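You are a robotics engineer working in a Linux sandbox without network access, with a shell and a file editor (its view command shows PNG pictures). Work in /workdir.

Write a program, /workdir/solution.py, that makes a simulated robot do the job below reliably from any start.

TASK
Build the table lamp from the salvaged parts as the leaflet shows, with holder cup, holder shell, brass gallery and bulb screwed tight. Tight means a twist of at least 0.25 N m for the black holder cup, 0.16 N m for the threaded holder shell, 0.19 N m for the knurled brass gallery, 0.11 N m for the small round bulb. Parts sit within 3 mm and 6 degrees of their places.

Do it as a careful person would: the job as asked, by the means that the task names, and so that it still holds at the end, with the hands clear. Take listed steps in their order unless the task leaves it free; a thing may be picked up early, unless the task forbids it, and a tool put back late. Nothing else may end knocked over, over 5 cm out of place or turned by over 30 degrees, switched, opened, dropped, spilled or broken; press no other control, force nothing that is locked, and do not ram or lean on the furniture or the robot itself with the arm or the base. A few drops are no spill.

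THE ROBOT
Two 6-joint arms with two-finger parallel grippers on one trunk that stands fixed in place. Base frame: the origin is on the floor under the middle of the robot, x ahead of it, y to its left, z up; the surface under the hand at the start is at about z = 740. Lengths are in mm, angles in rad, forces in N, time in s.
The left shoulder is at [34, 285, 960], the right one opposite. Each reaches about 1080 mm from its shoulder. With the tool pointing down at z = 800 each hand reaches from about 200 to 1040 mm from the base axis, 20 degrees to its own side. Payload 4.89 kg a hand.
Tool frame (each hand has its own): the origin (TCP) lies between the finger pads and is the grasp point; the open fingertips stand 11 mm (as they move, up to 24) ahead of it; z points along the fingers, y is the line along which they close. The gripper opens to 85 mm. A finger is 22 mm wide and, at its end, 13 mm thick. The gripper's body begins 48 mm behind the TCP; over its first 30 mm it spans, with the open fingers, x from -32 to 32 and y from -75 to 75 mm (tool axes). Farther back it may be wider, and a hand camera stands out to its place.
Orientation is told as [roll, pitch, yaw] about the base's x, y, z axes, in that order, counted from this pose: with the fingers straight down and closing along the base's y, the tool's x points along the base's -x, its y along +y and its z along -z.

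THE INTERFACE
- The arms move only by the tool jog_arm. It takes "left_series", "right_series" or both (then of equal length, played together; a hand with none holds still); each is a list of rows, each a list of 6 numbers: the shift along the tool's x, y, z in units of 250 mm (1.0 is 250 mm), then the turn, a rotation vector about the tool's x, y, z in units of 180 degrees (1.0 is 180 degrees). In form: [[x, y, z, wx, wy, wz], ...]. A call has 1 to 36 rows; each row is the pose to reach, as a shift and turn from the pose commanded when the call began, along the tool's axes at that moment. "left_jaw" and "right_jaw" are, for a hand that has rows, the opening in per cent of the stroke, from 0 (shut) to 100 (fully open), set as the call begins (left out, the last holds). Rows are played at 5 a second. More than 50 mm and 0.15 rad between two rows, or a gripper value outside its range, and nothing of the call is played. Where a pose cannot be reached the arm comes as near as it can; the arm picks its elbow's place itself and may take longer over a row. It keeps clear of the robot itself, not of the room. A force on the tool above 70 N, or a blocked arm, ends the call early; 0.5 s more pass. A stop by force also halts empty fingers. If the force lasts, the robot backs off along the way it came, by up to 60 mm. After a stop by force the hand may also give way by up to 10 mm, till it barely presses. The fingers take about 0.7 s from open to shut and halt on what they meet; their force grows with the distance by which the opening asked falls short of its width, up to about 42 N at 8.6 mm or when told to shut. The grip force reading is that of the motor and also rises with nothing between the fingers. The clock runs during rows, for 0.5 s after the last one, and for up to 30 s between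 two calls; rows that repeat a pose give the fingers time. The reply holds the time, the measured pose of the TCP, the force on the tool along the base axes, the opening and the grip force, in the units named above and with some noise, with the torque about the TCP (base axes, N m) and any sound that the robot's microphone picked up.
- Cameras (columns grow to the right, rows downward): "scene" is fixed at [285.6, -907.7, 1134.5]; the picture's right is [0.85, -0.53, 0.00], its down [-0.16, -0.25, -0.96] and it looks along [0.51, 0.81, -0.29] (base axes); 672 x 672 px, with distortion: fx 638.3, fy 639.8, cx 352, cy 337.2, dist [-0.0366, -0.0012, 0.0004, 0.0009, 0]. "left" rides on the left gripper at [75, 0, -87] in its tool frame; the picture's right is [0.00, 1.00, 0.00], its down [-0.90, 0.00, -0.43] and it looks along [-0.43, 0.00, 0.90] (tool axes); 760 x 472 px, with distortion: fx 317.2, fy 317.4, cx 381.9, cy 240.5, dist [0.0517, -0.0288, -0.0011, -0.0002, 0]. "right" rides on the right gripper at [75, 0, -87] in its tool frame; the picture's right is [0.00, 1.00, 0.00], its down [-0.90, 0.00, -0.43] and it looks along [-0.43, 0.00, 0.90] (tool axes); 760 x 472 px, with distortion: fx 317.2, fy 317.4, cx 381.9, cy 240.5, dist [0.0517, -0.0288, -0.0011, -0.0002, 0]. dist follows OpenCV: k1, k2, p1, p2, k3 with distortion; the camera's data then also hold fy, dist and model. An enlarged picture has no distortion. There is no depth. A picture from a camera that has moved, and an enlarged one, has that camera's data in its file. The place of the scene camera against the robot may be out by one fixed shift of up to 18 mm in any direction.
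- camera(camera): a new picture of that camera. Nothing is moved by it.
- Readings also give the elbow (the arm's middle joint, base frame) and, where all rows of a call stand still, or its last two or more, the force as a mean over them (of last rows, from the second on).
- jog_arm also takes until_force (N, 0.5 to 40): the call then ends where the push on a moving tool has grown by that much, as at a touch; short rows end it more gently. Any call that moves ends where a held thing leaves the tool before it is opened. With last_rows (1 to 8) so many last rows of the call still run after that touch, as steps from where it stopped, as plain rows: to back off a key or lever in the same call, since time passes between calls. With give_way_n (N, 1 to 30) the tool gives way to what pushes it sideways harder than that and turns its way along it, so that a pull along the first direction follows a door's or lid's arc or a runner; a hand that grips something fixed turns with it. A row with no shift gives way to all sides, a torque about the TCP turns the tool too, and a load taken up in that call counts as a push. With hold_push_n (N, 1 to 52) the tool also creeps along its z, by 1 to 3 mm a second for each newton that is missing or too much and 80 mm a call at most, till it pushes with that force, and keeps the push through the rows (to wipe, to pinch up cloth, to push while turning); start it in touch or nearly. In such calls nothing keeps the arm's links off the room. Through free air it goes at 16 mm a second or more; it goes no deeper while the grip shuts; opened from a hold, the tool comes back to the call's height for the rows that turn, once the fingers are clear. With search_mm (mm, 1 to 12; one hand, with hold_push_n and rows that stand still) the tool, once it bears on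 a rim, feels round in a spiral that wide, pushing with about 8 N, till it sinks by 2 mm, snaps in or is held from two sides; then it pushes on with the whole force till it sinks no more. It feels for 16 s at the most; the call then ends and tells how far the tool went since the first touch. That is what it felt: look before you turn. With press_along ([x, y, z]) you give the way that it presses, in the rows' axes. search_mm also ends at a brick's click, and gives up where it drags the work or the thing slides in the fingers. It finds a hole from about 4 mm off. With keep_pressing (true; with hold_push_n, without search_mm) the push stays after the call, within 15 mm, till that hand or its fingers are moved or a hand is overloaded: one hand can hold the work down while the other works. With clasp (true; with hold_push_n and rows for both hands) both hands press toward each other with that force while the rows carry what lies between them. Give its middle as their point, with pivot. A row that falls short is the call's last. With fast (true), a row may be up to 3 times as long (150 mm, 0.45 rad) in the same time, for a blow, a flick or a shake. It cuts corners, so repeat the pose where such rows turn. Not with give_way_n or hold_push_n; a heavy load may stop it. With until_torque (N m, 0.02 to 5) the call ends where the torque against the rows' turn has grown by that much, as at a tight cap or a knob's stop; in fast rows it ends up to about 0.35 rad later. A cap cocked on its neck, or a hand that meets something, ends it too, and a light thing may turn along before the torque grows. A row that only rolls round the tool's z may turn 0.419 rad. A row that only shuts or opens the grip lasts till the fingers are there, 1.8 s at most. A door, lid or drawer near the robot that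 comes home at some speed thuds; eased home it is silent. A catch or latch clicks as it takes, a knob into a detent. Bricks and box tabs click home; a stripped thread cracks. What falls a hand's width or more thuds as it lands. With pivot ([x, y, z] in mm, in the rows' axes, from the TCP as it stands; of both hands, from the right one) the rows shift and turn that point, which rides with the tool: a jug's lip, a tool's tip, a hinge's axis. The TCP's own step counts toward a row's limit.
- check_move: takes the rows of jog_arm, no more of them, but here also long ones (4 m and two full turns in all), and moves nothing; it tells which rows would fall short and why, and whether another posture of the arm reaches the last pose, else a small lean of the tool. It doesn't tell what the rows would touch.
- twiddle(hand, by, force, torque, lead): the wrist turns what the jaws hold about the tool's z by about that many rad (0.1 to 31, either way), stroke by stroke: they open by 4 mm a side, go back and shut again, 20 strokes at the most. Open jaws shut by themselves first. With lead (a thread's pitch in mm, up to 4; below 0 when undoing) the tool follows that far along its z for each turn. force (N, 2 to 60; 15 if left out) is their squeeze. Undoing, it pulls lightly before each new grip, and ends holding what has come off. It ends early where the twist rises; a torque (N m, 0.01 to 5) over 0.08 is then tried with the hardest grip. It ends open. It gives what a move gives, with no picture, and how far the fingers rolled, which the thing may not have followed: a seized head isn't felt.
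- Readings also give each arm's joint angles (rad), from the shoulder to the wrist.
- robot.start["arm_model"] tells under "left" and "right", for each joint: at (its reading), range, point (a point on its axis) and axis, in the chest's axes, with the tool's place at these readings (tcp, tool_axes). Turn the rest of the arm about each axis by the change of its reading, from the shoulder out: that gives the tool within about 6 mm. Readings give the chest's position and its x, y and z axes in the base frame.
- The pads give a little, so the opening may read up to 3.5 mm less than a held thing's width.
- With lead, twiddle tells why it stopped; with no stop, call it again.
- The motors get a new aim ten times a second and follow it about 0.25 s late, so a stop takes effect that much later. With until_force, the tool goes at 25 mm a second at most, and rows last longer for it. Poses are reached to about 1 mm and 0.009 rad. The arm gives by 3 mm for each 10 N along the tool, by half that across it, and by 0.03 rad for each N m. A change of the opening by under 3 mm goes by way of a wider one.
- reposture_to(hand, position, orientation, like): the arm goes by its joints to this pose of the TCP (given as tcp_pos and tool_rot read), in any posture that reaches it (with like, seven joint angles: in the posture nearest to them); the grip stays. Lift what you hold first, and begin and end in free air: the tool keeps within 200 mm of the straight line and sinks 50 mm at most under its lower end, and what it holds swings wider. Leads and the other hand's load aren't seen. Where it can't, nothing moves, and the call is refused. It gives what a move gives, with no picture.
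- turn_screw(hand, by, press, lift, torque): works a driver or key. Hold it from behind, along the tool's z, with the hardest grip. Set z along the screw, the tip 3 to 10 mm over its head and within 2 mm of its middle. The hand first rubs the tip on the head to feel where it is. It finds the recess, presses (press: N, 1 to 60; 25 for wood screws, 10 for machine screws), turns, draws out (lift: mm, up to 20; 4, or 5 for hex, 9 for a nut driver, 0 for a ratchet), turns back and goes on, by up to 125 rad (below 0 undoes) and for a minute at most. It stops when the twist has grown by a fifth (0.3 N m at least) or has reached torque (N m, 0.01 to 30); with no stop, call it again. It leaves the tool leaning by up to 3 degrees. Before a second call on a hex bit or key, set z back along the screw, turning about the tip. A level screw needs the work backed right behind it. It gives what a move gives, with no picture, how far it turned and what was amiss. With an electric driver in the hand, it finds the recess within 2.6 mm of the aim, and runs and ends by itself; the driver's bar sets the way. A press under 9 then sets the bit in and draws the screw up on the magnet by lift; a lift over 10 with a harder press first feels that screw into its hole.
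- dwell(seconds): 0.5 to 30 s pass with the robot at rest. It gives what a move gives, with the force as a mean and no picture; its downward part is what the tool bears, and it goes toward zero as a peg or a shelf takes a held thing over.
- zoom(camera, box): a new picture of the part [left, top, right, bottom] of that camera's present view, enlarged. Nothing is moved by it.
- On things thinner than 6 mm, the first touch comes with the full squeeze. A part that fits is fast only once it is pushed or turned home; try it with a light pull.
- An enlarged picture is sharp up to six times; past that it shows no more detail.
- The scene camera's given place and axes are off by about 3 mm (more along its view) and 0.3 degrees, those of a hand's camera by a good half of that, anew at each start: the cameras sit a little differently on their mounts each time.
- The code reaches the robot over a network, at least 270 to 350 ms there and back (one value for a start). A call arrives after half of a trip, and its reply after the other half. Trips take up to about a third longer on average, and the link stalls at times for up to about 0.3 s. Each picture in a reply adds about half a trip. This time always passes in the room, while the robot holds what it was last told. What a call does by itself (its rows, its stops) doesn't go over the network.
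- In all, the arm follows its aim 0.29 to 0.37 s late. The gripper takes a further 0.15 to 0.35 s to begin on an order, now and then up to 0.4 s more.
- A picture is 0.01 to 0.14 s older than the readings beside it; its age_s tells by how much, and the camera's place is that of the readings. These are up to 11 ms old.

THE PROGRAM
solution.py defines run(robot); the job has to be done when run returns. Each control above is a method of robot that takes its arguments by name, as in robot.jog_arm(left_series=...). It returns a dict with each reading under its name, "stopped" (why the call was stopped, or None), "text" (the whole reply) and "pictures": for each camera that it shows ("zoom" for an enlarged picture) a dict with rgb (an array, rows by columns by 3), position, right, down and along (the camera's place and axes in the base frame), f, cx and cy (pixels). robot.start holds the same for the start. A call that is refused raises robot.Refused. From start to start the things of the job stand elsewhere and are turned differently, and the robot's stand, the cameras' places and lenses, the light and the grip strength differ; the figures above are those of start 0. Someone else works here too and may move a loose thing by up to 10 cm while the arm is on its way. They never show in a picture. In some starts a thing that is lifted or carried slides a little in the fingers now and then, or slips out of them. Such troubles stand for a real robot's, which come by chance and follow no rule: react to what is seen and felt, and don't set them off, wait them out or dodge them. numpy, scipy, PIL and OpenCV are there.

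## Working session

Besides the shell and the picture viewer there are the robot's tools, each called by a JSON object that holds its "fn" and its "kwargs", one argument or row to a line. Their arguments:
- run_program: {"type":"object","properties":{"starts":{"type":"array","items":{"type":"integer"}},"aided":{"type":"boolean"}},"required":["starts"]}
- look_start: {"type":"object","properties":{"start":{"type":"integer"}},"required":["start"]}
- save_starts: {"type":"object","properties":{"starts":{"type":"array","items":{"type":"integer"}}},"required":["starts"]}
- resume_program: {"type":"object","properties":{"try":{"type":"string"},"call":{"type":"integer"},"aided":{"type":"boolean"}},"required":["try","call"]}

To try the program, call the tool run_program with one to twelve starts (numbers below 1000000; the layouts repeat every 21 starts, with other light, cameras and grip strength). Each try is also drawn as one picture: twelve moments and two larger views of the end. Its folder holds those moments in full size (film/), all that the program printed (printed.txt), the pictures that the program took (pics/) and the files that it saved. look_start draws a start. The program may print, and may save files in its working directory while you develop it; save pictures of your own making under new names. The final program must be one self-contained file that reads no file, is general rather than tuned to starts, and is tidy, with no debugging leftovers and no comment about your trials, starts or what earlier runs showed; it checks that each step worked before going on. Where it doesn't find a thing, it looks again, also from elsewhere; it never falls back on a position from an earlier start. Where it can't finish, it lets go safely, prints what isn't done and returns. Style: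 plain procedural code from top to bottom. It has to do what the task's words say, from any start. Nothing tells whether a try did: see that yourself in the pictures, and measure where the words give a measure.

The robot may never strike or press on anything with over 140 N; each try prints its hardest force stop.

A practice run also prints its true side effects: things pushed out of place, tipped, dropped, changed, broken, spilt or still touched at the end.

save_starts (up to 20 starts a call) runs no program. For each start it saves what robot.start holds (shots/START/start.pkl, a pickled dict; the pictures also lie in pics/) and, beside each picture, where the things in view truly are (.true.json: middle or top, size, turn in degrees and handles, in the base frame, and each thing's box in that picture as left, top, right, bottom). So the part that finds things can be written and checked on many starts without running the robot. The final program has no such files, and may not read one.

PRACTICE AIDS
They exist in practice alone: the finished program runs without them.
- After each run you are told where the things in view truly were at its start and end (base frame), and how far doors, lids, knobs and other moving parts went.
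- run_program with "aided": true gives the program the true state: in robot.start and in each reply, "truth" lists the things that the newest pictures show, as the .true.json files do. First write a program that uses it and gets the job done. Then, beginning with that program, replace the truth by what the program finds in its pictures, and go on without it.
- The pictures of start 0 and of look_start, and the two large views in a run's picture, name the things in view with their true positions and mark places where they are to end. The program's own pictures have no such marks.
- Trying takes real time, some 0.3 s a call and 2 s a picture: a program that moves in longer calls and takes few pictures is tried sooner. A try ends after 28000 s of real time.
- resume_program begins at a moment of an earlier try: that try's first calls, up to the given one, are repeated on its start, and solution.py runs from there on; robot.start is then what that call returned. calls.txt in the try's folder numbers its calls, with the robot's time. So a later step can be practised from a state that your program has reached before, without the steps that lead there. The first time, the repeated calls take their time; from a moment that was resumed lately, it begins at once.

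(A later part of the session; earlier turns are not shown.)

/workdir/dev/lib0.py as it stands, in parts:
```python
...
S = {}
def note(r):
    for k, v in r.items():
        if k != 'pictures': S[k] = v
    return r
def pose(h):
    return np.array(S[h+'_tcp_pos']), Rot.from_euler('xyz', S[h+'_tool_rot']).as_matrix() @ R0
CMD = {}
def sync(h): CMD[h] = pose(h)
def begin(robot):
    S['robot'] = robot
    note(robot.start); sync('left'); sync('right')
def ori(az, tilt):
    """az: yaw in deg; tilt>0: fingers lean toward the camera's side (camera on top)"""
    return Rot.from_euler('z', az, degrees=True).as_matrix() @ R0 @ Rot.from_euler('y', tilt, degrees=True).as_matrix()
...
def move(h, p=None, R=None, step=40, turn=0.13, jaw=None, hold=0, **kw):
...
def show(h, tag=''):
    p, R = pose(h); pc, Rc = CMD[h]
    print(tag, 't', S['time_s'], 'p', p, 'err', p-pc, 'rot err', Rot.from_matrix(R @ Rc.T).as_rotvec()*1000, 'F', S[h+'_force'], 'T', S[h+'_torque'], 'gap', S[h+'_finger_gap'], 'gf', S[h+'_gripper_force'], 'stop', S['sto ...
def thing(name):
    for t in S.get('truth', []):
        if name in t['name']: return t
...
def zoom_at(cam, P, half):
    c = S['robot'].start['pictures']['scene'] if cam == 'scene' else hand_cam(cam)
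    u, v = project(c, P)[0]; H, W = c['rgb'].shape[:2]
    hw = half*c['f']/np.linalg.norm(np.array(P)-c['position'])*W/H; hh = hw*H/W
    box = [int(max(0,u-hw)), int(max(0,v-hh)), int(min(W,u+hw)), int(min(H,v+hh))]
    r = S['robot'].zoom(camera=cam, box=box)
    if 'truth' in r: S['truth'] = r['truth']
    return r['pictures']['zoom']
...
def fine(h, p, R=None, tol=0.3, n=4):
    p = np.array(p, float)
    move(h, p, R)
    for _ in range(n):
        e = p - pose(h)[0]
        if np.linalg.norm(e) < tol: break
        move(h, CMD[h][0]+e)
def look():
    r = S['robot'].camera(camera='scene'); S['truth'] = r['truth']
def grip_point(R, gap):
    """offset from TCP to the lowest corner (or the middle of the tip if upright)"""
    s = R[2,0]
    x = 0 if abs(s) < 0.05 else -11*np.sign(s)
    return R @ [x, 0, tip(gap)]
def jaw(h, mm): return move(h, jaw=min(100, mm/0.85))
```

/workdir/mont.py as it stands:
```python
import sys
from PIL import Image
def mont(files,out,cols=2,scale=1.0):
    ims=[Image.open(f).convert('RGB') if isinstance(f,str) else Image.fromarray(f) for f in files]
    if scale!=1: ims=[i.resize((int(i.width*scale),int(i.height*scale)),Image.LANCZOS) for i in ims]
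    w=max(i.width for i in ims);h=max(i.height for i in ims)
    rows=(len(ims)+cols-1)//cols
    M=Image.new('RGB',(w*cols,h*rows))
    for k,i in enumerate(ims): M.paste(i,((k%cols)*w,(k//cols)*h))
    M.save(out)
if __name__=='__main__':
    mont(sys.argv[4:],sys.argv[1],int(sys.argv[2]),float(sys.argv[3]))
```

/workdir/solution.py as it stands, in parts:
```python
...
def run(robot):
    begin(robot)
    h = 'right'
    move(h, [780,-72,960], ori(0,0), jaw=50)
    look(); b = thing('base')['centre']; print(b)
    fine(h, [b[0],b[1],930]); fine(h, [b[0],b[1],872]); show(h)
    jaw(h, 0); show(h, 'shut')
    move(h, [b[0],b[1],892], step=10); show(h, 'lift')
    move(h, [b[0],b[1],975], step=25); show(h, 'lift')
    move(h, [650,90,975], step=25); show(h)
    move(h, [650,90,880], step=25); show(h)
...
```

{"fn": "run_program", "kwargs": {
  "starts": [0],
  "aided": true
}}

```text
start 0: the program ran to its end; ended at 79 s after 53 calls; force stops 0; side effects: lamp foot is still touched; picture: runs/006_start0/film.png
truly, at the start (base frame, mm): cast iron lamp base middle [823.0, -72.0, 816.0], turned -95.0 degrees; brass foot cup middle [749.0, 319.0, 746.0], turned 39.0 degrees; turned oak barrel middle [665.0, -306.0, 752.0], turned 100.0 degrees; brown reel insulator middle [726.0, 192.0, 754.0], turned -59.0 degrees; white porcelain disc middle [725.0, -197.0, 747.0], turned -7.0 degrees; green glazed ball middle [618.0, -41.0, 754.0], turned 66.0 degrees; brass neck sleeve middle [651.0, -177.0, 747.0], turned -59.0 degrees; porcelain holder insert middle [816.0, -354.0, 753.0], turned -23.0 degrees; cream glass shade middle [701.0, -484.0, 780.0], turned -121.0 degrees; black holder cup middle [778.0, -278.0, 754.0], turned 74.0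 degrees; threaded holder shell middle [854.0, 147.0, 759.0], turned -60.0 degrees; knurled brass gallery middle [904.0, -454.0, 748.0], turned 14.0 degrees; small round bulb middle [711.0, -22.0, 776.0], turned 88.0 degrees
truly, at the end (base frame, mm): cast iron lamp base middle [651.0, 90.0, 816.0], turned -97.0 degrees; brass foot cup middle [650.0, 90.0, 896.0], turned 39.0 degrees; turned oak barrel middle [665.0, -306.0, 752.0], turned 100.0 degrees; brown reel insulator middle [726.0, 192.0, 754.0], turned -59.0 degrees; white porcelain disc middle [725.0, -197.0, 747.0], turned -7.0 degrees; green glazed ball middle [618.0, -41.0, 754.0], turned 66.0 degrees; brass neck sleeve middle [651.0, -177.0, 747.0], turned -59.0 degrees; porcelain holder insert middle [816.0, -354.0, 753.0], turned -23.0 degrees; cream glass shade middle [701.0, -484.0, 780.0], turned -121.0 degrees; black holder cup middle [778.0, -278.0, 754.0], turned 74.0 degrees; threaded holder shell middle [854.0, 147.0, 759.0], turned -60.0 degrees; knurled brass gallery middle [904.0, -454.0, 748.0], turned 14.0 degrees; small round bulb middle [711.0, -22.0, 776.0], turned 88.0 degrees; wooden bulb stand middle [880.0, 40.0, 751.0], turned -90.0 degrees
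w': -97.0, 'tilt': 0, 'foot_top_z': [740.0, 892.0]}
 t 40.8 p [749.2 318.3 999.1] err [ 0.2 -0.7 -0.9] rot err [ 0.46  3.59 -1.69] F [0.6, 0.2, -1.4] T [-0.03, 0.01, -0.02] gap 68.4 gf 0.1 stop None
[-0.33, 0.426, 0.0, 1.662, 2.107, 0.7, 1.599]
 t 47.5 p [746.  326.2 820.9] err [-1.39 -0.15 -1.26] rot err [-2.63  0.4   0.6 ] F [-0.1, 0.2, 0.5] T [0.01, 0.04, -0.02] gap 68.4 gf 0.1 stop None
 t 53.6 p [746.6 326.  771.5] err [ 0.11 -0.85  0.84] rot err [-2.63  0.4   0.6 ] F [-0.3, -0.8, 0.1] T [0.0, 0.0, -0.03] gap 68.4 gf 0.0 stop None
touch t 56.1 p [746.1 326.7 759.2] err [0. 0. 0.] rot err [0. 0. 0.] F [-0.2, -0.1, 1.4] T [0.01, -0.04, 0.0] gap 68.4 gf 0.5 stop stopped in row 7 (left hand): the force on the tool changed by as much as was asked; the commanded pose now lies on the row's line, as far along as the tool got
corner [748.08 321.27 739.99]
 t 62.1 p [745.9 326.5 762.4] err [-0.79 -0.25 -0.66] rot err [-0.44  1.2   0.46] F [-0.1, 0.0, -0.4] T [0.0, 0.01, 0.01] gap 68.4 gf 0.0 stop None
shut t 64.9 p [745.9 326.7 762.5] err [-0.79 -0.05 -0.56] rot err [-0. -0.  2.] F [0.0, -0.7, -0.2] T [0.01, 0.0, 0.01] gap 52.8 gf 41.7 stop None
 t 67.6 p [746.7 326.3 962.3] err [ 0.01 -0.45 -0.76] rot err [-0.44  1.2   0.46] F [-0.2, -0.1, -0.2] T [0.02, -0.01, 0.03] gap 52.8 gf 41.9 stop None
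{'name': 'brass foot cup', 'centre': [750.0, 318.0, 946.0], 'size': [54.0, 54.0, 12.0], 'yaw': 39.0, 'tilt': 0, 'foot_top_z': [940.0, 952.0]} [749.54 318.49 940.97]
 t 74.0 p [648.2  97.9 921.3] err [-0.27  1.17 -1.8 ] rot err [-2.63  0.4   0.6 ] F [0.0, 0.9, -0.5] T [0.0, -0.02, 0.0] gap 52.8 gf 41.7 stop None
{'name': 'brass foot cup', 'centre': [651.0, 90.0, 905.0], 'size': [54.0, 54.0, 12.0], 'yaw': 39.0, 'tilt': 0, 'foot_top_z': [899.0, 911.0]} {'name': 'cast iron lamp base', 'centre': [651.0, 90.0, 816.0], 'size': [130.0, 134.0, 152.0], 'yaw': -97.0, 'tilt': 0, 'foot_top_z': [740.0, 892.0]}
thread t 77.7 p [647.   97.8 911.9] err [0. 0. 0.] rot err [0. 0. 0.] F [-3.4, 2.5, 0.9] T [0.03, 0.04, -0.01] gap 52.8 gf 41.2 stop stopped in row 8 (left hand): the force on the tool changed by as much as was asked; the commanded pose now lies on the row's line, as far along as the tool got
{'name': 'brass foot cup', 'centre': [650.0, 90.0, 896.0], 'size': [54.0, 54.0, 12.0], 'yaw': 39.0, 'tilt': 0, 'foot_top_z': [889.0, 902.0]} {'name': 'cast iron lamp base', 'centre': [651.0, 90.0, 816.0], 'size': [130.0, 134.0, 152.0], 'yaw': -97.0, 'tilt': 0, 'foot_top_z': [740.0, 892.0]}
```

```bash
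cd /workdir; cut -c1-220 runs/006_start0/printed.txt | head -12; P=runs/006_start0/pics; ls $P/*.png; python3 mont.py /tmp/a.png 3 0.8 $P/*zoom.png $(ls $P/*left.png | tail -2)
```

```text
[823.0, -72.0, 816.0]
 t 16.2 p [822.9 -72.  872. ] err [-0.5 -0.7  0.3] rot err [0. 0. 0.] F [0.8, 1.4, 0.2] T [0.02, -0.01, -0.02] gap 42.9 gf 0.0 stop None
shut t 18.1 p [822.9 -72.3 872. ] err [-0.5 -1.   0.3] rot err [0. 0. 0.] F [0.5, -1.1, 1.1] T [-0.07, 0.04, 0.08] gap 9.6 gf 41.8 stop None
lift t 19.7 p [822.8 -72.2 891.2] err [-0.2 -0.2 -0.8] rot err [0. 0. 0.] F [0.2, 0.2, -15.4] T [-0.01, -0.04, 0.0] gap 9.6 gf 42.3 stop None
lift t 21.6 p [822.5 -72.8 973.7] err [-0.5 -0.8 -1.3] rot err [0. 0. 0.] F [0.4, 0.0, -16.3] T [0.02, 0.0, -0.01] gap 9.6 gf 41.5 stop None
 t 24.6 p [650.2  90.4 975.6] err [0.2 0.4 0.6] rot err [0. 0. 0.] F [0.1, -0.6, -15.8] T [0.0, -0.05, 0.0] gap 9.6 gf 42.3 stop None
 t 26.4 p [652.6  90.  880.9] err [2.6 0.  0.9] rot err [ 0. -1.  0.] F [-0.1, -1.1, -15.4] T [-0.02, -0.02, -0.04] gap 9.6 gf 42.0 stop None
 t 28.8 p [650.9  90.3 872.4] err [0. 0. 0.] rot err [0. 0. 0.] F [0.0, -0.4, -14.3] T [0.05, -0.03, 0.01] gap 9.6 gf 41.6 stop stopped in row 8 (right hand): the force on the tool changed by as much as was asked; the co
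 t 30.6 p [650.5  90.5 872.9] err [-0.4  0.2  0.5] rot err [ 2. -4.  0.] F [-0.3, 0.7, -0.3] T [-0.01, 0.01, 0.0] gap 49.6 gf 0.0 stop None
{'name': 'cast iron lamp base', 'centre': [651.0, 90.0, 816.0], 'size': [130.0, 134.0, 152.0], 'yaw': -97.0, 'tilt': 0, 'foot_top_z': [740.0, 892.0]}
 t 40.8 p [749.2 318.3 999.1] err [ 0.2 -0.7 -0.9] rot err [ 0.46  3.59 -1.69] F [0.6, 0.2, -1.4] T [-0.03, 0.01, -0.02] gap 68.4 gf 0.1 stop None
[-0.33, 0.426, 0.0, 1.662, 2.107, 0.7, 1.599]
runs/006_start0/pics/000_left.png
runs/006_start0/pics/000_right.png
runs/006_start0/pics/000_scene.png
runs/006_start0/pics/002_scene.png
runs/006_start0/pics/026_scene.png
runs/006_start0/pics/048_zoom.png
runs/006_start0/pics/050_left.png
runs/006_start0/pics/053_scene.png
runs/006_start0/pics/054_left.png
runs/006_start0/pics/055_zoom.png
runs/006_start0/pics/060_scene.png
runs/006_start0/pics/061_zoom.png
runs/006_start0/pics/063_scene.png
runs/006_start0/pics/064_zoom.png
```

View /tmp/a.png

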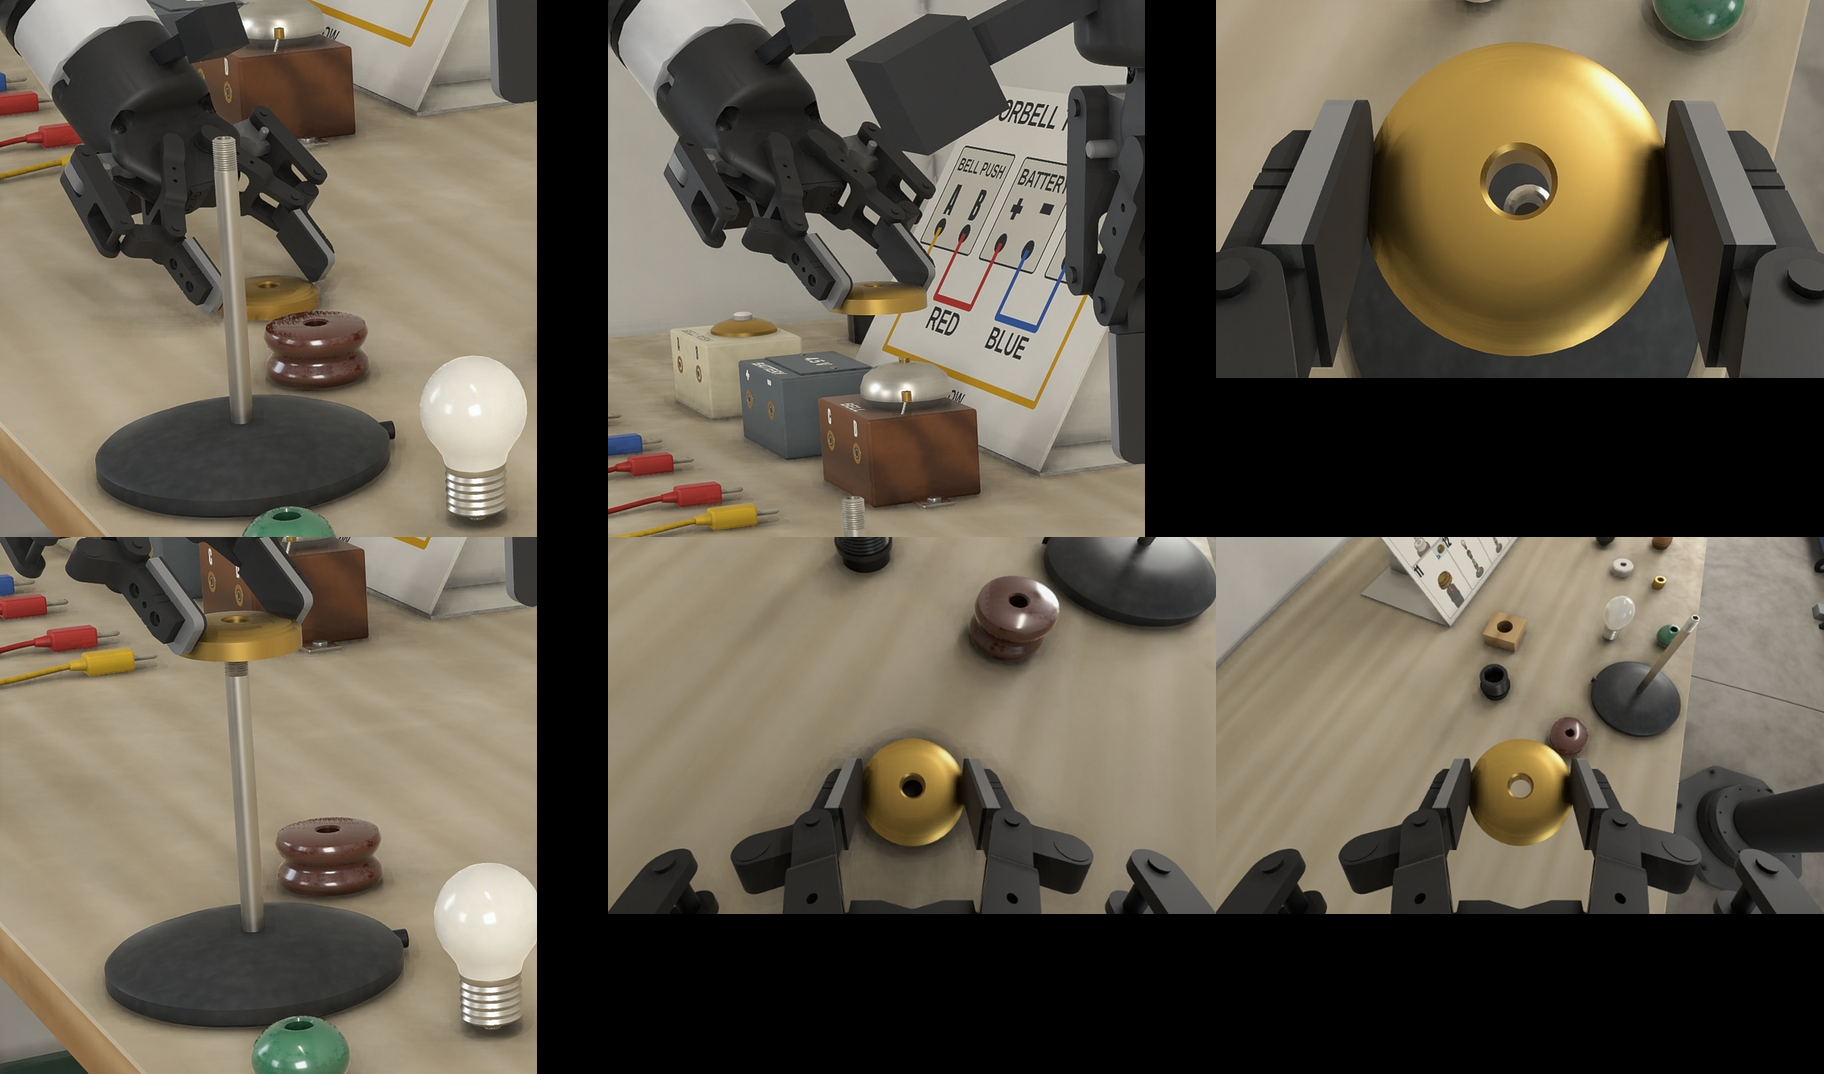

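```bash
cd /workdir; tail -8 runs/006_start0/calls.txt | cut -c1-200; cat >> dev/lib0.py <<'EOF'
def press(h, n, search=None, rows=5, **kw):
    R = CMD[h][1]
    a = {h+'_series': [[0.]*6]*rows, 'hold_push_n': n, 'press_along': [float(x) for x in R.T @ [0,0,-1]]}
    if search: a['search_mm'] = search
    r = note(S['robot'].jog_arm(**a, **kw)); sync(h)
    extra(r); return r
def extra(r):
    print('   >>', [l for l in r['text'].split('\n') if not l.startswith(('left_','right_','chest','time_s'))], r['stopped'])
def tp(*names):
    look()
    for n in names:
        t = thing(n); print('   ', n, t and (t['centre'], t['foot_top_z'], 'tilt', t['tilt'], 'yaw', t['yaw']))
def pick(h, name, gap, zc, az=0, tilt=0, safe=1000):
    c = thing(name)['centre']; R = ori(az, tilt); g = grip_point(R, gap)
    move(h, [CMD[h][0][0], CMD[h][0][1], safe]); move(h, [c[0],c[1],safe], R, jaw=min(100,(gap+16)/.85))
    move(h, np.array([c[0],c[1],740+zc+15])-g); fine(h, np.array([c[0],c[1],740+zc])-g, tol=0.7)
    jaw(h, 0); show(h, 'picked '+name)
    off = np.array([c[0],c[1],740.]) - pose(h)[0]
    move(h, CMD[h][0]*[1,1,0]+[0,0,safe])
    return R.T @ off
EOF
cat > dev/e4.py <<'EOF'
def run(robot):
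    begin(robot)
    h = 'left'; show(h)
    CMD[h] = (CMD[h][0], ori(110,50))
    move(h, CMD[h][0]+[2,2,-5]); show(h)
    r = press(h, 8, 4); show(h, 'search'); tp('foot','base')
    r = move(h, CMD[h][0]+[0,0,-80], step=5, give_way_n=2, until_force=8); extra(r); show(h, 'down'); tp('foot','base'); print(S['left_tool_rot'])
    zoom_at('scene', [651,90,840], 120)
    r = press(h, 5); show(h, 'press'); tp('foot','base')
    zoom_at('scene', [651,90,840], 120)
    jaw(h, 68); show(h); tp('foot','base')
    move(h, CMD[h][0]+ori(110,50)@[0,0,-60]); show(h); move(h, CMD[h][0]+[0,0,170])
    h = 'right'
    off = pick(h, 'barrel', 39, 6, -130, 40)
    R = ori(-130, 40); b = thing('base')['centre']
    move(h, np.array([b[0],b[1],950])-R@off)
EOF
cat dev/lib0.py dev/e4.py > solution.py; sed -i "s/    h = 'right'\$/    move(h, [600,400,1000], ori(0,0)); h = 'right'/" solution.py
```

```text
46 71.7 s jog_arm
47 72.9 s jog_arm
48 74.0 s jog_arm
49 74.4 s camera
50 75.0 s zoom
51 77.7 s jog_arm
52 78.0 s camera
53 78.6 s zoom
```

{"fn": "resume_program", "kwargs": {
  "try": "runs/006_start0",
  "call": 50,
  "aided": true
}}

```text
start 0: the program crashed; ended at 89 s after 5 calls; force stops 0; side effects: lamp foot is still touched; picture: runs/007_start0/film.png
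truly, at the start (base frame, mm): cast iron lamp base middle [823.0, -72.0, 816.0], turned -95.0 degrees; brass foot cup middle [749.0, 319.0, 746.0], turned 39.0 degrees; turned oak barrel middle [665.0, -306.0, 752.0], turned 100.0 degrees; brown reel insulator middle [726.0, 192.0, 754.0], turned -59.0 degrees; white porcelain disc middle [725.0, -197.0, 747.0], turned -7.0 degrees; green glazed ball middle [618.0, -41.0, 754.0], turned 66.0 degrees; brass neck sleeve middle [651.0, -177.0, 747.0], turned -59.0 degrees; porcelain holder insert middle [816.0, -354.0, 753.0], turned -23.0 degrees; cream glass shade middle [701.0, -484.0, 780.0], turned -121.0 degrees; black holder cup middle [778.0, -278.0, 754.0], turned 74.0 degrees; threaded holder shell middle [854.0, 147.0, 759.0], turned -60.0 degrees; knurled brass gallery middle [904.0, -454.0, 748.0], turned 14.0 degrees; small round bulb middle [711.0, -22.0, 776.0], turned 88.0 degrees
truly, at the end (base frame, mm): cast iron lamp base middle [651.0, 90.0, 816.0], turned -97.0 degrees; brass foot cup middle [650.0, 90.0, 768.0], turned 39.0 degrees; turned oak barrel middle [665.0, -306.0, 752.0], turned 100.0 degrees; brown reel insulator middle [726.0, 192.0, 754.0], turned -59.0 degrees; white porcelain disc middle [725.0, -197.0, 747.0], turned -7.0 degrees; green glazed ball middle [618.0, -41.0, 754.0], turned 66.0 degrees; brass neck sleeve middle [651.0, -177.0, 747.0], turned -59.0 degrees; porcelain holder insert middle [816.0, -354.0, 753.0], turned -23.0 degrees; cream glass shade middle [701.0, -484.0, 780.0], turned -121.0 degrees; black holder cup middle [778.0, -278.0, 754.0], turned 74.0 degrees; threaded holder shell middle [854.0, 147.0, 759.0], turned -60.0 degrees; knurled brass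 gallery middle [904.0, -454.0, 748.0], turned 14.0 degrees; small round bulb middle [711.0, -22.0, 776.0], turned 88.0 degrees; wooden bulb stand middle [880.0, 40.0, 751.0], turned -90.0 degrees
 t 72.6 p [648.8  96.7 921.9] err [0. 0. 0.] rot err [0. 0. 0.] F [-0.1, -0.5, -0.7] T [-0.01, 0.01, 0.04] gap 52.8 gf 41.2 stop None
 t 74.0 p [650.5  99.2 916.6] err [-0.3  0.5 -0.3] rot err [1.56 0.57 0.14] F [1.0, 0.0, -0.2] T [0.01, -0.01, 0.0] gap 52.8 gf 41.4 stop None
   >> ["left joints allow a turn about the tool's z of: [5.061, -0.873]", 'the left tool went since the first touch: [-3.4, -0.3, -77.3]'] None
search t 84.4 p [647.2  98.9 836.8] err [0. 0. 0.] rot err [0. 0. 0.] F [0.1, 0.4, 0.0] T [0.02, -0.04, 0.03] gap 52.8 gf 40.8 stop None
    foot ([650.0, 90.0, 820.0], [814.0, 827.0], 'tilt', 0, 'yaw', 39.0)
    base ([651.0, 90.0, 816.0], [740.0, 892.0], 'tilt', 0, 'yaw', -97.0)
   >> ["left joints allow a turn about the tool's z of: [5.061, -0.873]", "stopped in row 13 (left hand): the force on the tool changed by as much as was asked; the commanded pose now lies on the row's line, as far along as the tool got"] stopped in row 13 (left hand): the force on the tool changed by as much as was asked; the commanded pose now lies on the row's line, as far along as the tool got
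down t 88.3 p [647.1  98.7 784.1] err [0. 0. 0.] rot err [0. 0. 0.] F [-0.4, -1.2, 0.9] T [-0.01, -0.04, -0.01] gap 52.8 gf 41.2 stop stopped in row 13 (left hand): the force on the tool changed by as much as was asked; the commanded pose now lies on the row's line, as far along as the tool got
    foot ([650.0, 90.0, 768.0], [762.0, 774.0], 'tilt', 0, 'yaw', 39.0)
    base ([651.0, 90.0, 816.0], [740.0, 892.0], 'tilt', 0, 'yaw', -97.0)
[0.002, 0.876, 1.918]
Traceback (most recent call last):
  File "solution.py", line 111, in run
    zoom_at('scene', [651,90,840], 120)
    ~~~~~~~^^^^^^^^^^^^^^^^^^^^^^^^^^^^
  File "solution.py", line 61, in zoom_at
    c = S['robot'].start['pictures']['scene'] if cam == 'scene' else hand_cam(cam)
        ~~~~~~~~~~~~~~~~~~~~~~~~~~~~^^^^^^^^^
KeyError: 'scene'
```

```bash
cd /workdir; tail -6 runs/007_start0/calls.txt | cut -c1-200; python3 - <<'EOF'
s=open('dev/lib0.py').read()
s=s.replace("""    note(robot.start); sync('left'); sync('right')
""","""    if len(robot.start.get('pictures', {})) < 3:
        note(robot.dwell(seconds=0.5))
        robot.start['pictures'] = {c: robot.camera(camera=c)['pictures'][c] for c in ('scene','left','right')}
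    else: note(robot.start)
    sync('left'); sync('right')
""")
open('dev/lib0.py','w').write(s)
EOF
cat > dev/e5.py <<'EOF'
def thread(h, name, off, R, zend, gap):
    b = thing('base')['centre']
    move(h, np.array([b[0],b[1],1000])-(R@off)*[1,1,0], R)
    move(h, np.array([b[0],b[1],905])-R@off); fine(h, np.array([b[0],b[1],895])-R@off, tol=0.8)
    move(h, np.array([b[0],b[1],885])-R@off, step=2, until_force=4); show(h, 'first')
    if S['stopped']: press(h, 8, 4); show(h, 'search')
    CMD[h] = (CMD[h][0], R)
    move(h, [CMD[h][0][0],CMD[h][0][1],zend-3-(R@off)[2]], step=5, give_way_n=2, until_force=8); show(h, 'down'); print(S[h+'_tool_rot'])
    zoom_at('scene', [b[0],b[1],850], 120)
    jaw(h, gap+12)
    move(h, CMD[h][0]+R@[0,0,-50]); move(h, CMD[h][0]*[1,1,0]+[0,0,1000])
    tp(name, 'base')
def park(h):
    move(h, [600,400 if h=='left' else -400,1020], ori(0,0))
def run(robot):
    begin(robot); look()
    h = 'left'
    zoom_at('scene', [651,90,840], 120)
    jaw(h, 68); show(h); tp('foot','base')
    move(h, CMD[h][0]+ori(110,50)@[0,0,-60]); show(h); move(h, CMD[h][0]+[0,0,170]); park(h)
    h = 'right'; look()
    off = pick(h, 'barrel', 39, 4, -90, 40); thread(h, 'barrel', off, ori(-110,40), 774, 39); park(h)
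    h = 'left'; look()
    off = pick(h, 'reel', 52, 2, 0, 0); print(off)
    jaw(h,0)
    move(h, CMD[h][0]*[1,1,0]+[0,0,763]); jaw(h, 68);  move(h, CMD[h][0]*[1,1,0]+[0,0,900]); look()
    off = pick(h, 'reel', 52, 2, 110, 40); thread(h, 'reel', off, ori(110,40), 798, 52); park(h)
    h = 'right'; look()
    off = pick(h, 'disc', 40, 2); thread(h, 'disc', off, ori(0,0), 826, 40)
    off = pick(h, 'ball', 39, 5); thread(h, 'ball', off, ori(0,0), 840, 39)
    off = pick(h, 'sleeve', 22, 2); thread(h, 'sleeve', off, ori(0,0), 868, 22)
    off = pick(h, 'holder cup', 41, 10); print(off)
    b = thing('base')['centre']
    move(h, [b[0],b[1],1000]); fine(h, np.array([b[0],b[1],897])-ori(0,0)@off)
    zoom_at('scene', [b[0],b[1],890], 60)
EOF
cat dev/lib0.py dev/e5.py > solution.py
```

```text
50 72.6 s zoom
51 74.0 s jog_arm
52 84.4 s jog_arm
53 84.7 s camera
54 88.3 s jog_arm
55 88.7 s camera
```

{"fn": "resume_program", "kwargs": {
  "try": "runs/007_start0",
  "call": 54,
  "aided": true
}}

```text
start 0: the program ran to its end; ended at 374 s after 160 calls; force stops 0; side effects: lamp cup is still touched; picture: runs/008_start0/film.png
truly, at the start (base frame, mm): cast iron lamp base middle [823.0, -72.0, 816.0], turned -95.0 degrees; brass foot cup middle [749.0, 319.0, 746.0], turned 39.0 degrees; turned oak barrel middle [665.0, -306.0, 752.0], turned 100.0 degrees; brown reel insulator middle [726.0, 192.0, 754.0], turned -59.0 degrees; white porcelain disc middle [725.0, -197.0, 747.0], turned -7.0 degrees; green glazed ball middle [618.0, -41.0, 754.0], turned 66.0 degrees; brass neck sleeve middle [651.0, -177.0, 747.0], turned -59.0 degrees; porcelain holder insert middle [816.0, -354.0, 753.0], turned -23.0 degrees; cream glass shade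 middle [701.0, -484.0, 780.0], turned -121.0 degrees; black holder cup middle [778.0, -278.0, 754.0], turned 74.0 degrees; threaded holder shell middle [854.0, 147.0, 759.0], turned -60.0 degrees; knurled brass gallery middle [904.0, -454.0, 748.0], turned 14.0 degrees; small round bulb middle [711.0, -22.0, 776.0], turned 88.0 degrees
truly, at the end (base frame, mm): cast iron lamp base middle [652.0, 90.0, 816.0], turned -97.0 degrees; brass foot cup middle [650.0, 90.0, 768.0], turned 38.0 degrees; turned oak barrel middle [650.0, 90.0, 786.0], turned 81.0 degrees; brown reel insulator middle [650.0, 90.0, 812.0], turned -58.0 degrees; white porcelain disc middle [650.0, 90.0, 833.0], turned -7.0 degrees; green glazed ball middle [650.0, 90.0, 854.0], turned 66.0 degrees; brass neck sleeve middle [650.0, 90.0, 875.0], turned -59.0 degrees; porcelain holder insert middle [816.0, -354.0, 753.0], turned -23.0 degrees; cream glass shade middle [701.0, -484.0, 780.0], turned -121.0 degrees; black holder cup middle [652.0, 90.0, 910.0], turned 74.0 degrees; threaded holder shell middle [854.0, 147.0, 759.0], turned -60.0 degrees; knurled brass gallery middle [904.0, -454.0, 748.0], turned 14.0 degrees; small round bulb middle [711.0, -22.0, 776.0], turned 88.0 degrees; wooden bulb stand middle [880.0, 40.0, 751.0], turned -90.0 degrees
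", 'the right tool went since the first touch: [-2.6, -0.6, -51.4]', 'stopped in row 5 (right hand): it sank and bears again, or is held from two sides; the commanded pose is now the measured one'] stopped in row 5 (right hand): it sank and bears again, or is held from two sides; the commanded pose is now the measured one
search t 301.4 p [649.3  90.4 867.6] err [0. 0. 0.] rot err [0. 0. 0.] F [0.1, 0.0, 1.3] T [0.0, 0.0, 0.0] gap 38.1 gf 41.5 stop stopped in row 5 (right hand): it sank and bears again, or is held from two sides; the commanded pose is now the measured one
down t 302.6 p [649.3  90.5 867.5] err [0. 0. 0.] rot err [0. 0. 0.] F [-0.7, -0.8, 5.1] T [-0.07, -0.02, 0.01] gap 38.1 gf 42.6 stop None
[-0.005, 0.003, 0.001]
    ball ([650.0, 90.0, 854.0], [840.0, 868.0], 'tilt', 0, 'yaw', 66.0)
    base ([652.0, 90.0, 816.0], [740.0, 892.0], 'tilt', 0, 'yaw', -97.0)
picked sleeve t 321.6 p [ 651.5 -176.4  766.3] err [-1.    0.6  -3.84] rot err [-2.01  6.    4.01] F [-0.4, 0.8, 0.6] T [-0.01, 0.03, 0.0] gap 22.0 gf 42.1 stop None
first t 335.9 p [650.7  90.5 915.4] err [0. 0. 0.] rot err [0. 0. 0.] F [-0.1, -0.8, -0.5] T [0.03, 0.0, -0.02] gap 22.0 gf 42.1 stop stopped in row 6 (right hand): the force on the tool changed by as much as was asked; the commanded pose now lies on the row's line, as far along as the tool got
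   >> ["right joints allow a turn about the tool's z of: [2.443, -3.491]", 'the right tool went since the first touch: [-0.7, -0.4, -21.2]', 'stopped in row 5 (right hand): it sank and bears again, or is held from two sides; the commanded pose is now the measured one'] stopped in row 5 (right hand): it sank and bears again, or is held from two sides; the commanded pose is now the measured one
search t 339.8 p [650.4  90.4 894.1] err [0. 0. 0.] rot err [0. 0. 0.] F [-0.2, -0.1, 0.6] T [0.02, 0.0, 0.0] gap 22.0 gf 41.8 stop stopped in row 5 (right hand): it sank and bears again, or is held from two sides; the commanded pose is now the measured one
down t 341.0 p [650.5  90.5 894.1] err [0. 0. 0.] rot err [0. 0. 0.] F [-0.9, -0.1, 6.7] T [-0.03, 0.05, 0.0] gap 22.0 gf 41.5 stop None
[-0.002, 0.001, 0.003]
    sleeve ([650.0, 90.0, 875.0], [868.0, 882.0], 'tilt', 0, 'yaw', -59.0)
    base ([652.0, 90.0, 816.0], [740.0, 892.0], 'tilt', 0, 'yaw', -97.0)
picked holder cup t 361.8 p [ 777.7 -277.5  771.3] err [-0.4   0.   -3.88] rot err [-2.01  4.    4.  ] F [-0.8, -0.7, -0.2] T [0.0, -0.02, -0.03] gap 39.4 gf 41.3 stop None
[-0.3 -0.5 31.3]
```

```bash
cd /workdir; cut -c1-210 runs/008_start0/printed.txt | head -48; tail -3 runs/008_start0/calls.txt; P=runs/008_start0/pics; python3 mont.py /tmp/a.png 4 0.65 $P/*zoom.png
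```

```text
 t 93.8 p [646.9  98.7 784.4] err [0. 0. 0.] rot err [0. 0. 0.] F [-0.5, -0.1, 0.0] T [0.01, -0.02, 0.0] gap 68.5 gf 0.2 stop None
    foot ([650.0, 90.0, 768.0], [762.0, 774.0], 'tilt', 0, 'yaw', 38.0)
    base ([651.0, 90.0, 816.0], [740.0, 892.0], 'tilt', 0, 'yaw', -97.0)
 t 95.8 p [630.1 142.4 822.6] err [-1.08  0.51 -0.37] rot err [-1.45 -1.88  1.54] F [-0.8, 0.6, -0.1] T [-0.02, -0.06, 0.01] gap 68.5 gf 0.1 stop None
picked barrel t 116.8 p [ 665.4 -311.8  768.5] err [-1.1  -0.32  1.66] rot err [3.87 2.3  3.73] F [-1.1, 0.2, 1.4] T [-0.02, 0.01, 0.01] gap 38.5 gf 41.9 stop None
first t 130.2 p [648.2  84.  917.9] err [0. 0. 0.] rot err [0. 0. 0.] F [-0.3, 1.0, -0.1] T [0.03, 0.0, 0.03] gap 38.5 gf 41.8 stop stopped in row 6 (right hand): the force on the tool changed by as much as was
   >> ["right joints allow a turn about the tool's z of: [0.524, -5.411]"] None
search t 143.2 p [648.4  84.1 837.7] err [0. 0. 0.] rot err [0. 0. 0.] F [-1.4, 1.8, -0.9] T [0.0, 0.04, 0.04] gap 38.5 gf 42.6 stop None
down t 145.9 p [648.2  83.9 802.4] err [0. 0. 0.] rot err [0. 0. 0.] F [-0.5, 1.0, 0.7] T [0.06, 0.05, -0.01] gap 37.9 gf 42.0 stop stopped in row 8 (right hand): the force on the tool changed by as much as was
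[-0.005, 0.702, -1.92]
    barrel ([650.0, 90.0, 786.0], [774.0, 798.0], 'tilt', 0, 'yaw', 81.0)
    base ([652.0, 90.0, 816.0], [740.0, 892.0], 'tilt', 0, 'yaw', -97.0)
picked reel t 170.4 p [726.  192.3 762.3] err [ 1.3  -1.1   2.15] rot err [2. 0. 0.] F [-0.7, 0.2, 0.7] T [-0.02, -0.01, 0.0] gap 52.1 gf 40.7 stop None
[ 0.  -0.3 22.3]
picked reel t 196.0 p [722.7 195.2 764.8] err [ 0.98 -0.41  2.57] rot err [ 2.16  3.23 -1.79] F [1.1, 0.5, 0.6] T [0.0, -0.02, 0.02] gap 50.7 gf 41.4 stop None
first t 206.8 p [651.5  93.9 916.5] err [0. 0. 0.] rot err [0. 0. 0.] F [0.2, 0.0, 0.5] T [0.01, 0.02, 0.0] gap 50.7 gf 41.6 stop stopped in row 5 (left hand): the force on the tool changed by as much as was as
   >> ["left joints allow a turn about the tool's z of: [5.061, -0.873]", 'the left tool went since the first touch: [-2.6, -0.1, -80.6]'] None
search t 217.0 p [648.8  93.8 836. ] err [0. 0. 0.] rot err [0. 0. 0.] F [0.2, 0.4, -1.5] T [0.01, -0.01, 0.01] gap 50.7 gf 41.3 stop None
down t 218.8 p [648.5  94.1 822.9] err [0. 0. 0.] rot err [0. 0. 0.] F [0.1, -0.5, 3.4] T [-0.02, 0.01, 0.0] gap 50.7 gf 41.2 stop None
[0.003, 0.696, 1.922]
    reel ([650.0, 90.0, 812.0], [798.0, 826.0], 'tilt', 0, 'yaw', -58.0)
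    base ([652.0, 90.0, 816.0], [740.0, 892.0], 'tilt', 0, 'yaw', -97.0)
picked disc t 242.9 p [ 725.3 -196.9  764.5] err [-0.3   1.5   0.91] rot err [-2. -0.  3.] F [-0.1, -0.6, -0.2] T [-0.02, 0.02, 0.01] gap 39.3 gf 42.2 stop None
first t 257.8 p [651.6  91.2 915.3] err [0. 0. 0.] rot err [0. 0. 0.] F [-1.2, -0.7, 0.8] T [-0.02, 0.01, -0.01] gap 39.3 gf 41.9 stop stopped in row 5 (right hand): the force on the tool changed by as much as 
   >> ["right joints allow a turn about the tool's z of: [2.443, -3.491]", 'the right tool went since the first touch: [-0.8, -0.7, -63.9]', 'stopped in row 5 (right hand): it sank and bears again, or is held f
search t 264.6 p [650.3  90.6 850.6] err [0. 0. 0.] rot err [0. 0. 0.] F [0.4, 0.0, 1.2] T [0.02, 0.0, -0.02] gap 39.3 gf 41.7 stop stopped in row 5 (right hand): it sank and bears again, or is held from two si
down t 265.8 p [650.3  90.6 850.5] err [0. 0. 0.] rot err [0. 0. 0.] F [-1.3, -0.4, 5.2] T [-0.01, 0.05, 0.01] gap 39.3 gf 41.6 stop None
[-0.003, 0.0, 0.003]
    disc ([650.0, 90.0, 833.0], [826.0, 840.0], 'tilt', 0, 'yaw', -7.0)
    base ([652.0, 90.0, 816.0], [740.0, 892.0], 'tilt', 0, 'yaw', -97.0)
picked ball t 283.6 p [617.7 -40.7 767.6] err [ 0.5   0.2  -2.52] rot err [-3. -2.  3.] F [-0.6, 0.3, 0.4] T [0.01, 0.01, 0.0] gap 38.1 gf 41.9 stop None
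first t 294.4 p [651.7  91.1 919.4] err [0. 0. 0.] rot err [0. 0. 0.] F [-0.8, -0.7, -0.3] T [-0.03, 0.03, -0.01] gap 38.1 gf 41.8 stop stopped in row 5 (right hand): the force on the tool changed by as much as
   >> ["right joints allow a turn about the tool's z of: [2.443, -3.491]", 'the right tool went since the first touch: [-2.6, -0.6, -51.4]', 'stopped in row 5 (right hand): it sank and bears again, or is held f
search t 301.4 p [649.3  90.4 867.6] err [0. 0. 0.] rot err [0. 0. 0.] F [0.1, 0.0, 1.3] T [0.0, 0.0, 0.0] gap 38.1 gf 41.5 stop stopped in row 5 (right hand): it sank and bears again, or is held from two sides
down t 302.6 p [649.3  90.5 867.5] err [0. 0. 0.] rot err [0. 0. 0.] F [-0.7, -0.8, 5.1] T [-0.07, -0.02, 0.01] gap 38.1 gf 42.6 stop None
[-0.005, 0.003, 0.001]
    ball ([650.0, 90.0, 854.0], [840.0, 868.0], 'tilt', 0, 'yaw', 66.0)
    base ([652.0, 90.0, 816.0], [740.0, 892.0], 'tilt', 0, 'yaw', -97.0)
picked sleeve t 321.6 p [ 651.5 -176.4  766.3] err [-1.    0.6  -3.84] rot err [-2.01  6.    4.01] F [-0.4, 0.8, 0.6] T [-0.01, 0.03, 0.0] gap 22.0 gf 42.1 stop None
first t 335.9 p [650.7  90.5 915.4] err [0. 0. 0.] rot err [0. 0. 0.] F [-0.1, -0.8, -0.5] T [0.03, 0.0, -0.02] gap 22.0 gf 42.1 stop stopped in row 6 (right hand): the force on the tool changed by as much as w
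   >> ["right joints allow a turn about the tool's z of: [2.443, -3.491]", 'the right tool went since the first touch: [-0.7, -0.4, -21.2]', 'stopped in row 5 (right hand): it sank and bears again, or is held f
search t 339.8 p [650.4  90.4 894.1] err [0. 0. 0.] rot err [0. 0. 0.] F [-0.2, -0.1, 0.6] T [0.02, 0.0, 0.0] gap 22.0 gf 41.8 stop stopped in row 5 (right hand): it sank and bears again, or is held from two si
down t 341.0 p [650.5  90.5 894.1] err [0. 0. 0.] rot err [0. 0. 0.] F [-0.9, -0.1, 6.7] T [-0.03, 0.05, 0.0] gap 22.0 gf 41.5 stop None
[-0.002, 0.001, 0.003]
    sleeve ([650.0, 90.0, 875.0], [868.0, 882.0], 'tilt', 0, 'yaw', -59.0)
    base ([652.0, 90.0, 816.0], [740.0, 892.0], 'tilt', 0, 'yaw', -97.0)
picked holder cup t 361.8 p [ 777.7 -277.5  771.3] err [-0.4   0.   -3.88] rot err [-2.01  4.    4.  ] F [-0.8, -0.7, -0.2] T [0.0, -0.02, -0.03] gap 39.4 gf 41.3 stop None
[-0.3 -0.5 31.3]
212 371.9 s jog_arm
213 373.1 s jog_arm
214 373.5 s zoom
```

View /tmp/a.png

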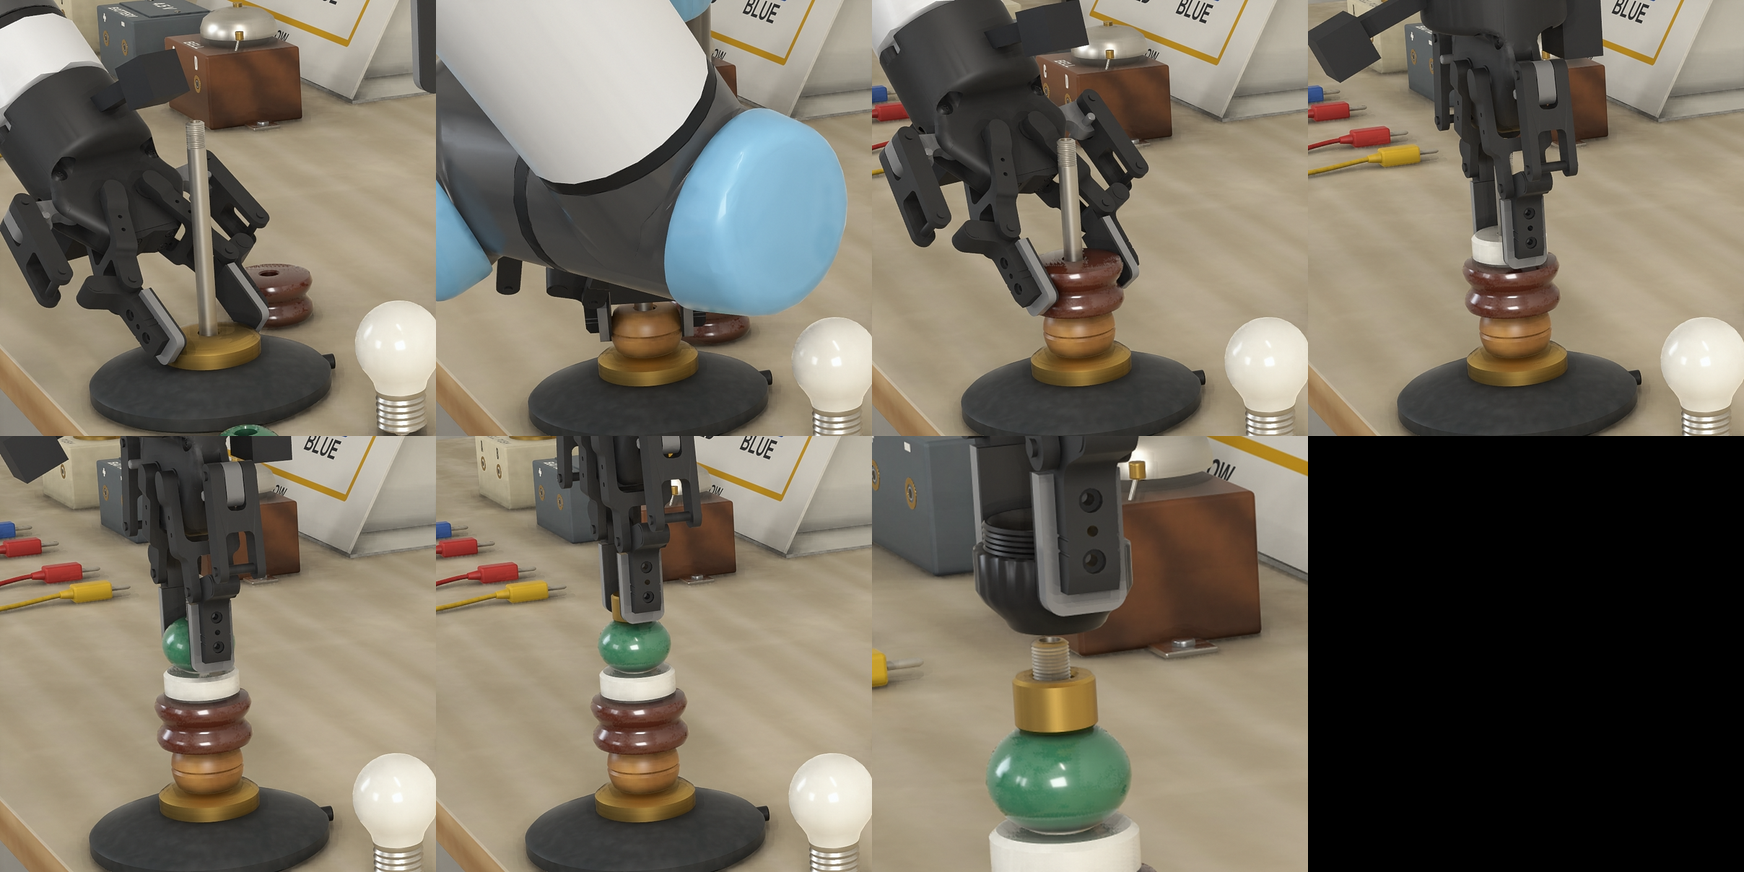

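```bash
cd /workdir; cat > dev/e6.py <<'EOF'
def twiddle(h, **kw):
    r = note(S['robot'].twiddle(hand=h, **kw)); sync(h); extra(r); show(h, 'twiddle'); print(S[h+'_tool_rot']); return r
def run(robot):
    begin(robot)
    h = 'right'
    fine(h, [650.3, 90.3, 926], ori(0,0))
    move(h, CMD[h][0]+[0,0,-10], step=2, until_force=3); show(h, 'touch'); tp('holder cup')
    press(h, 8, 4); show(h, 'search'); tp('holder cup')
    for k in range(1, 4):
        R = CMD[h][1] @ Rot.from_euler('z', 1.0).as_matrix()
        r = move(h, None, R, turn=0.3, hold_push_n=6, until_torque=0.2); extra(r); show(h, 'turn'); tp('holder cup', 'base')
    move(h, CMD[h][0]+[0,0,2], step=1); show(h, 'pull');  tp('holder cup', 'base')
    move(h, CMD[h][0]+[0,0,-1], step=1); show(h, 'pull')
    for k in range(4):
        r = twiddle(h, by=20, lead=1.0, torque=0.33, force=20); tp('holder cup', 'base', 'sleeve')
    zoom_at('scene', [650,90,890], 60)
EOF
cat dev/lib0.py dev/e6.py > solution.py
```

```text
(no output)
```

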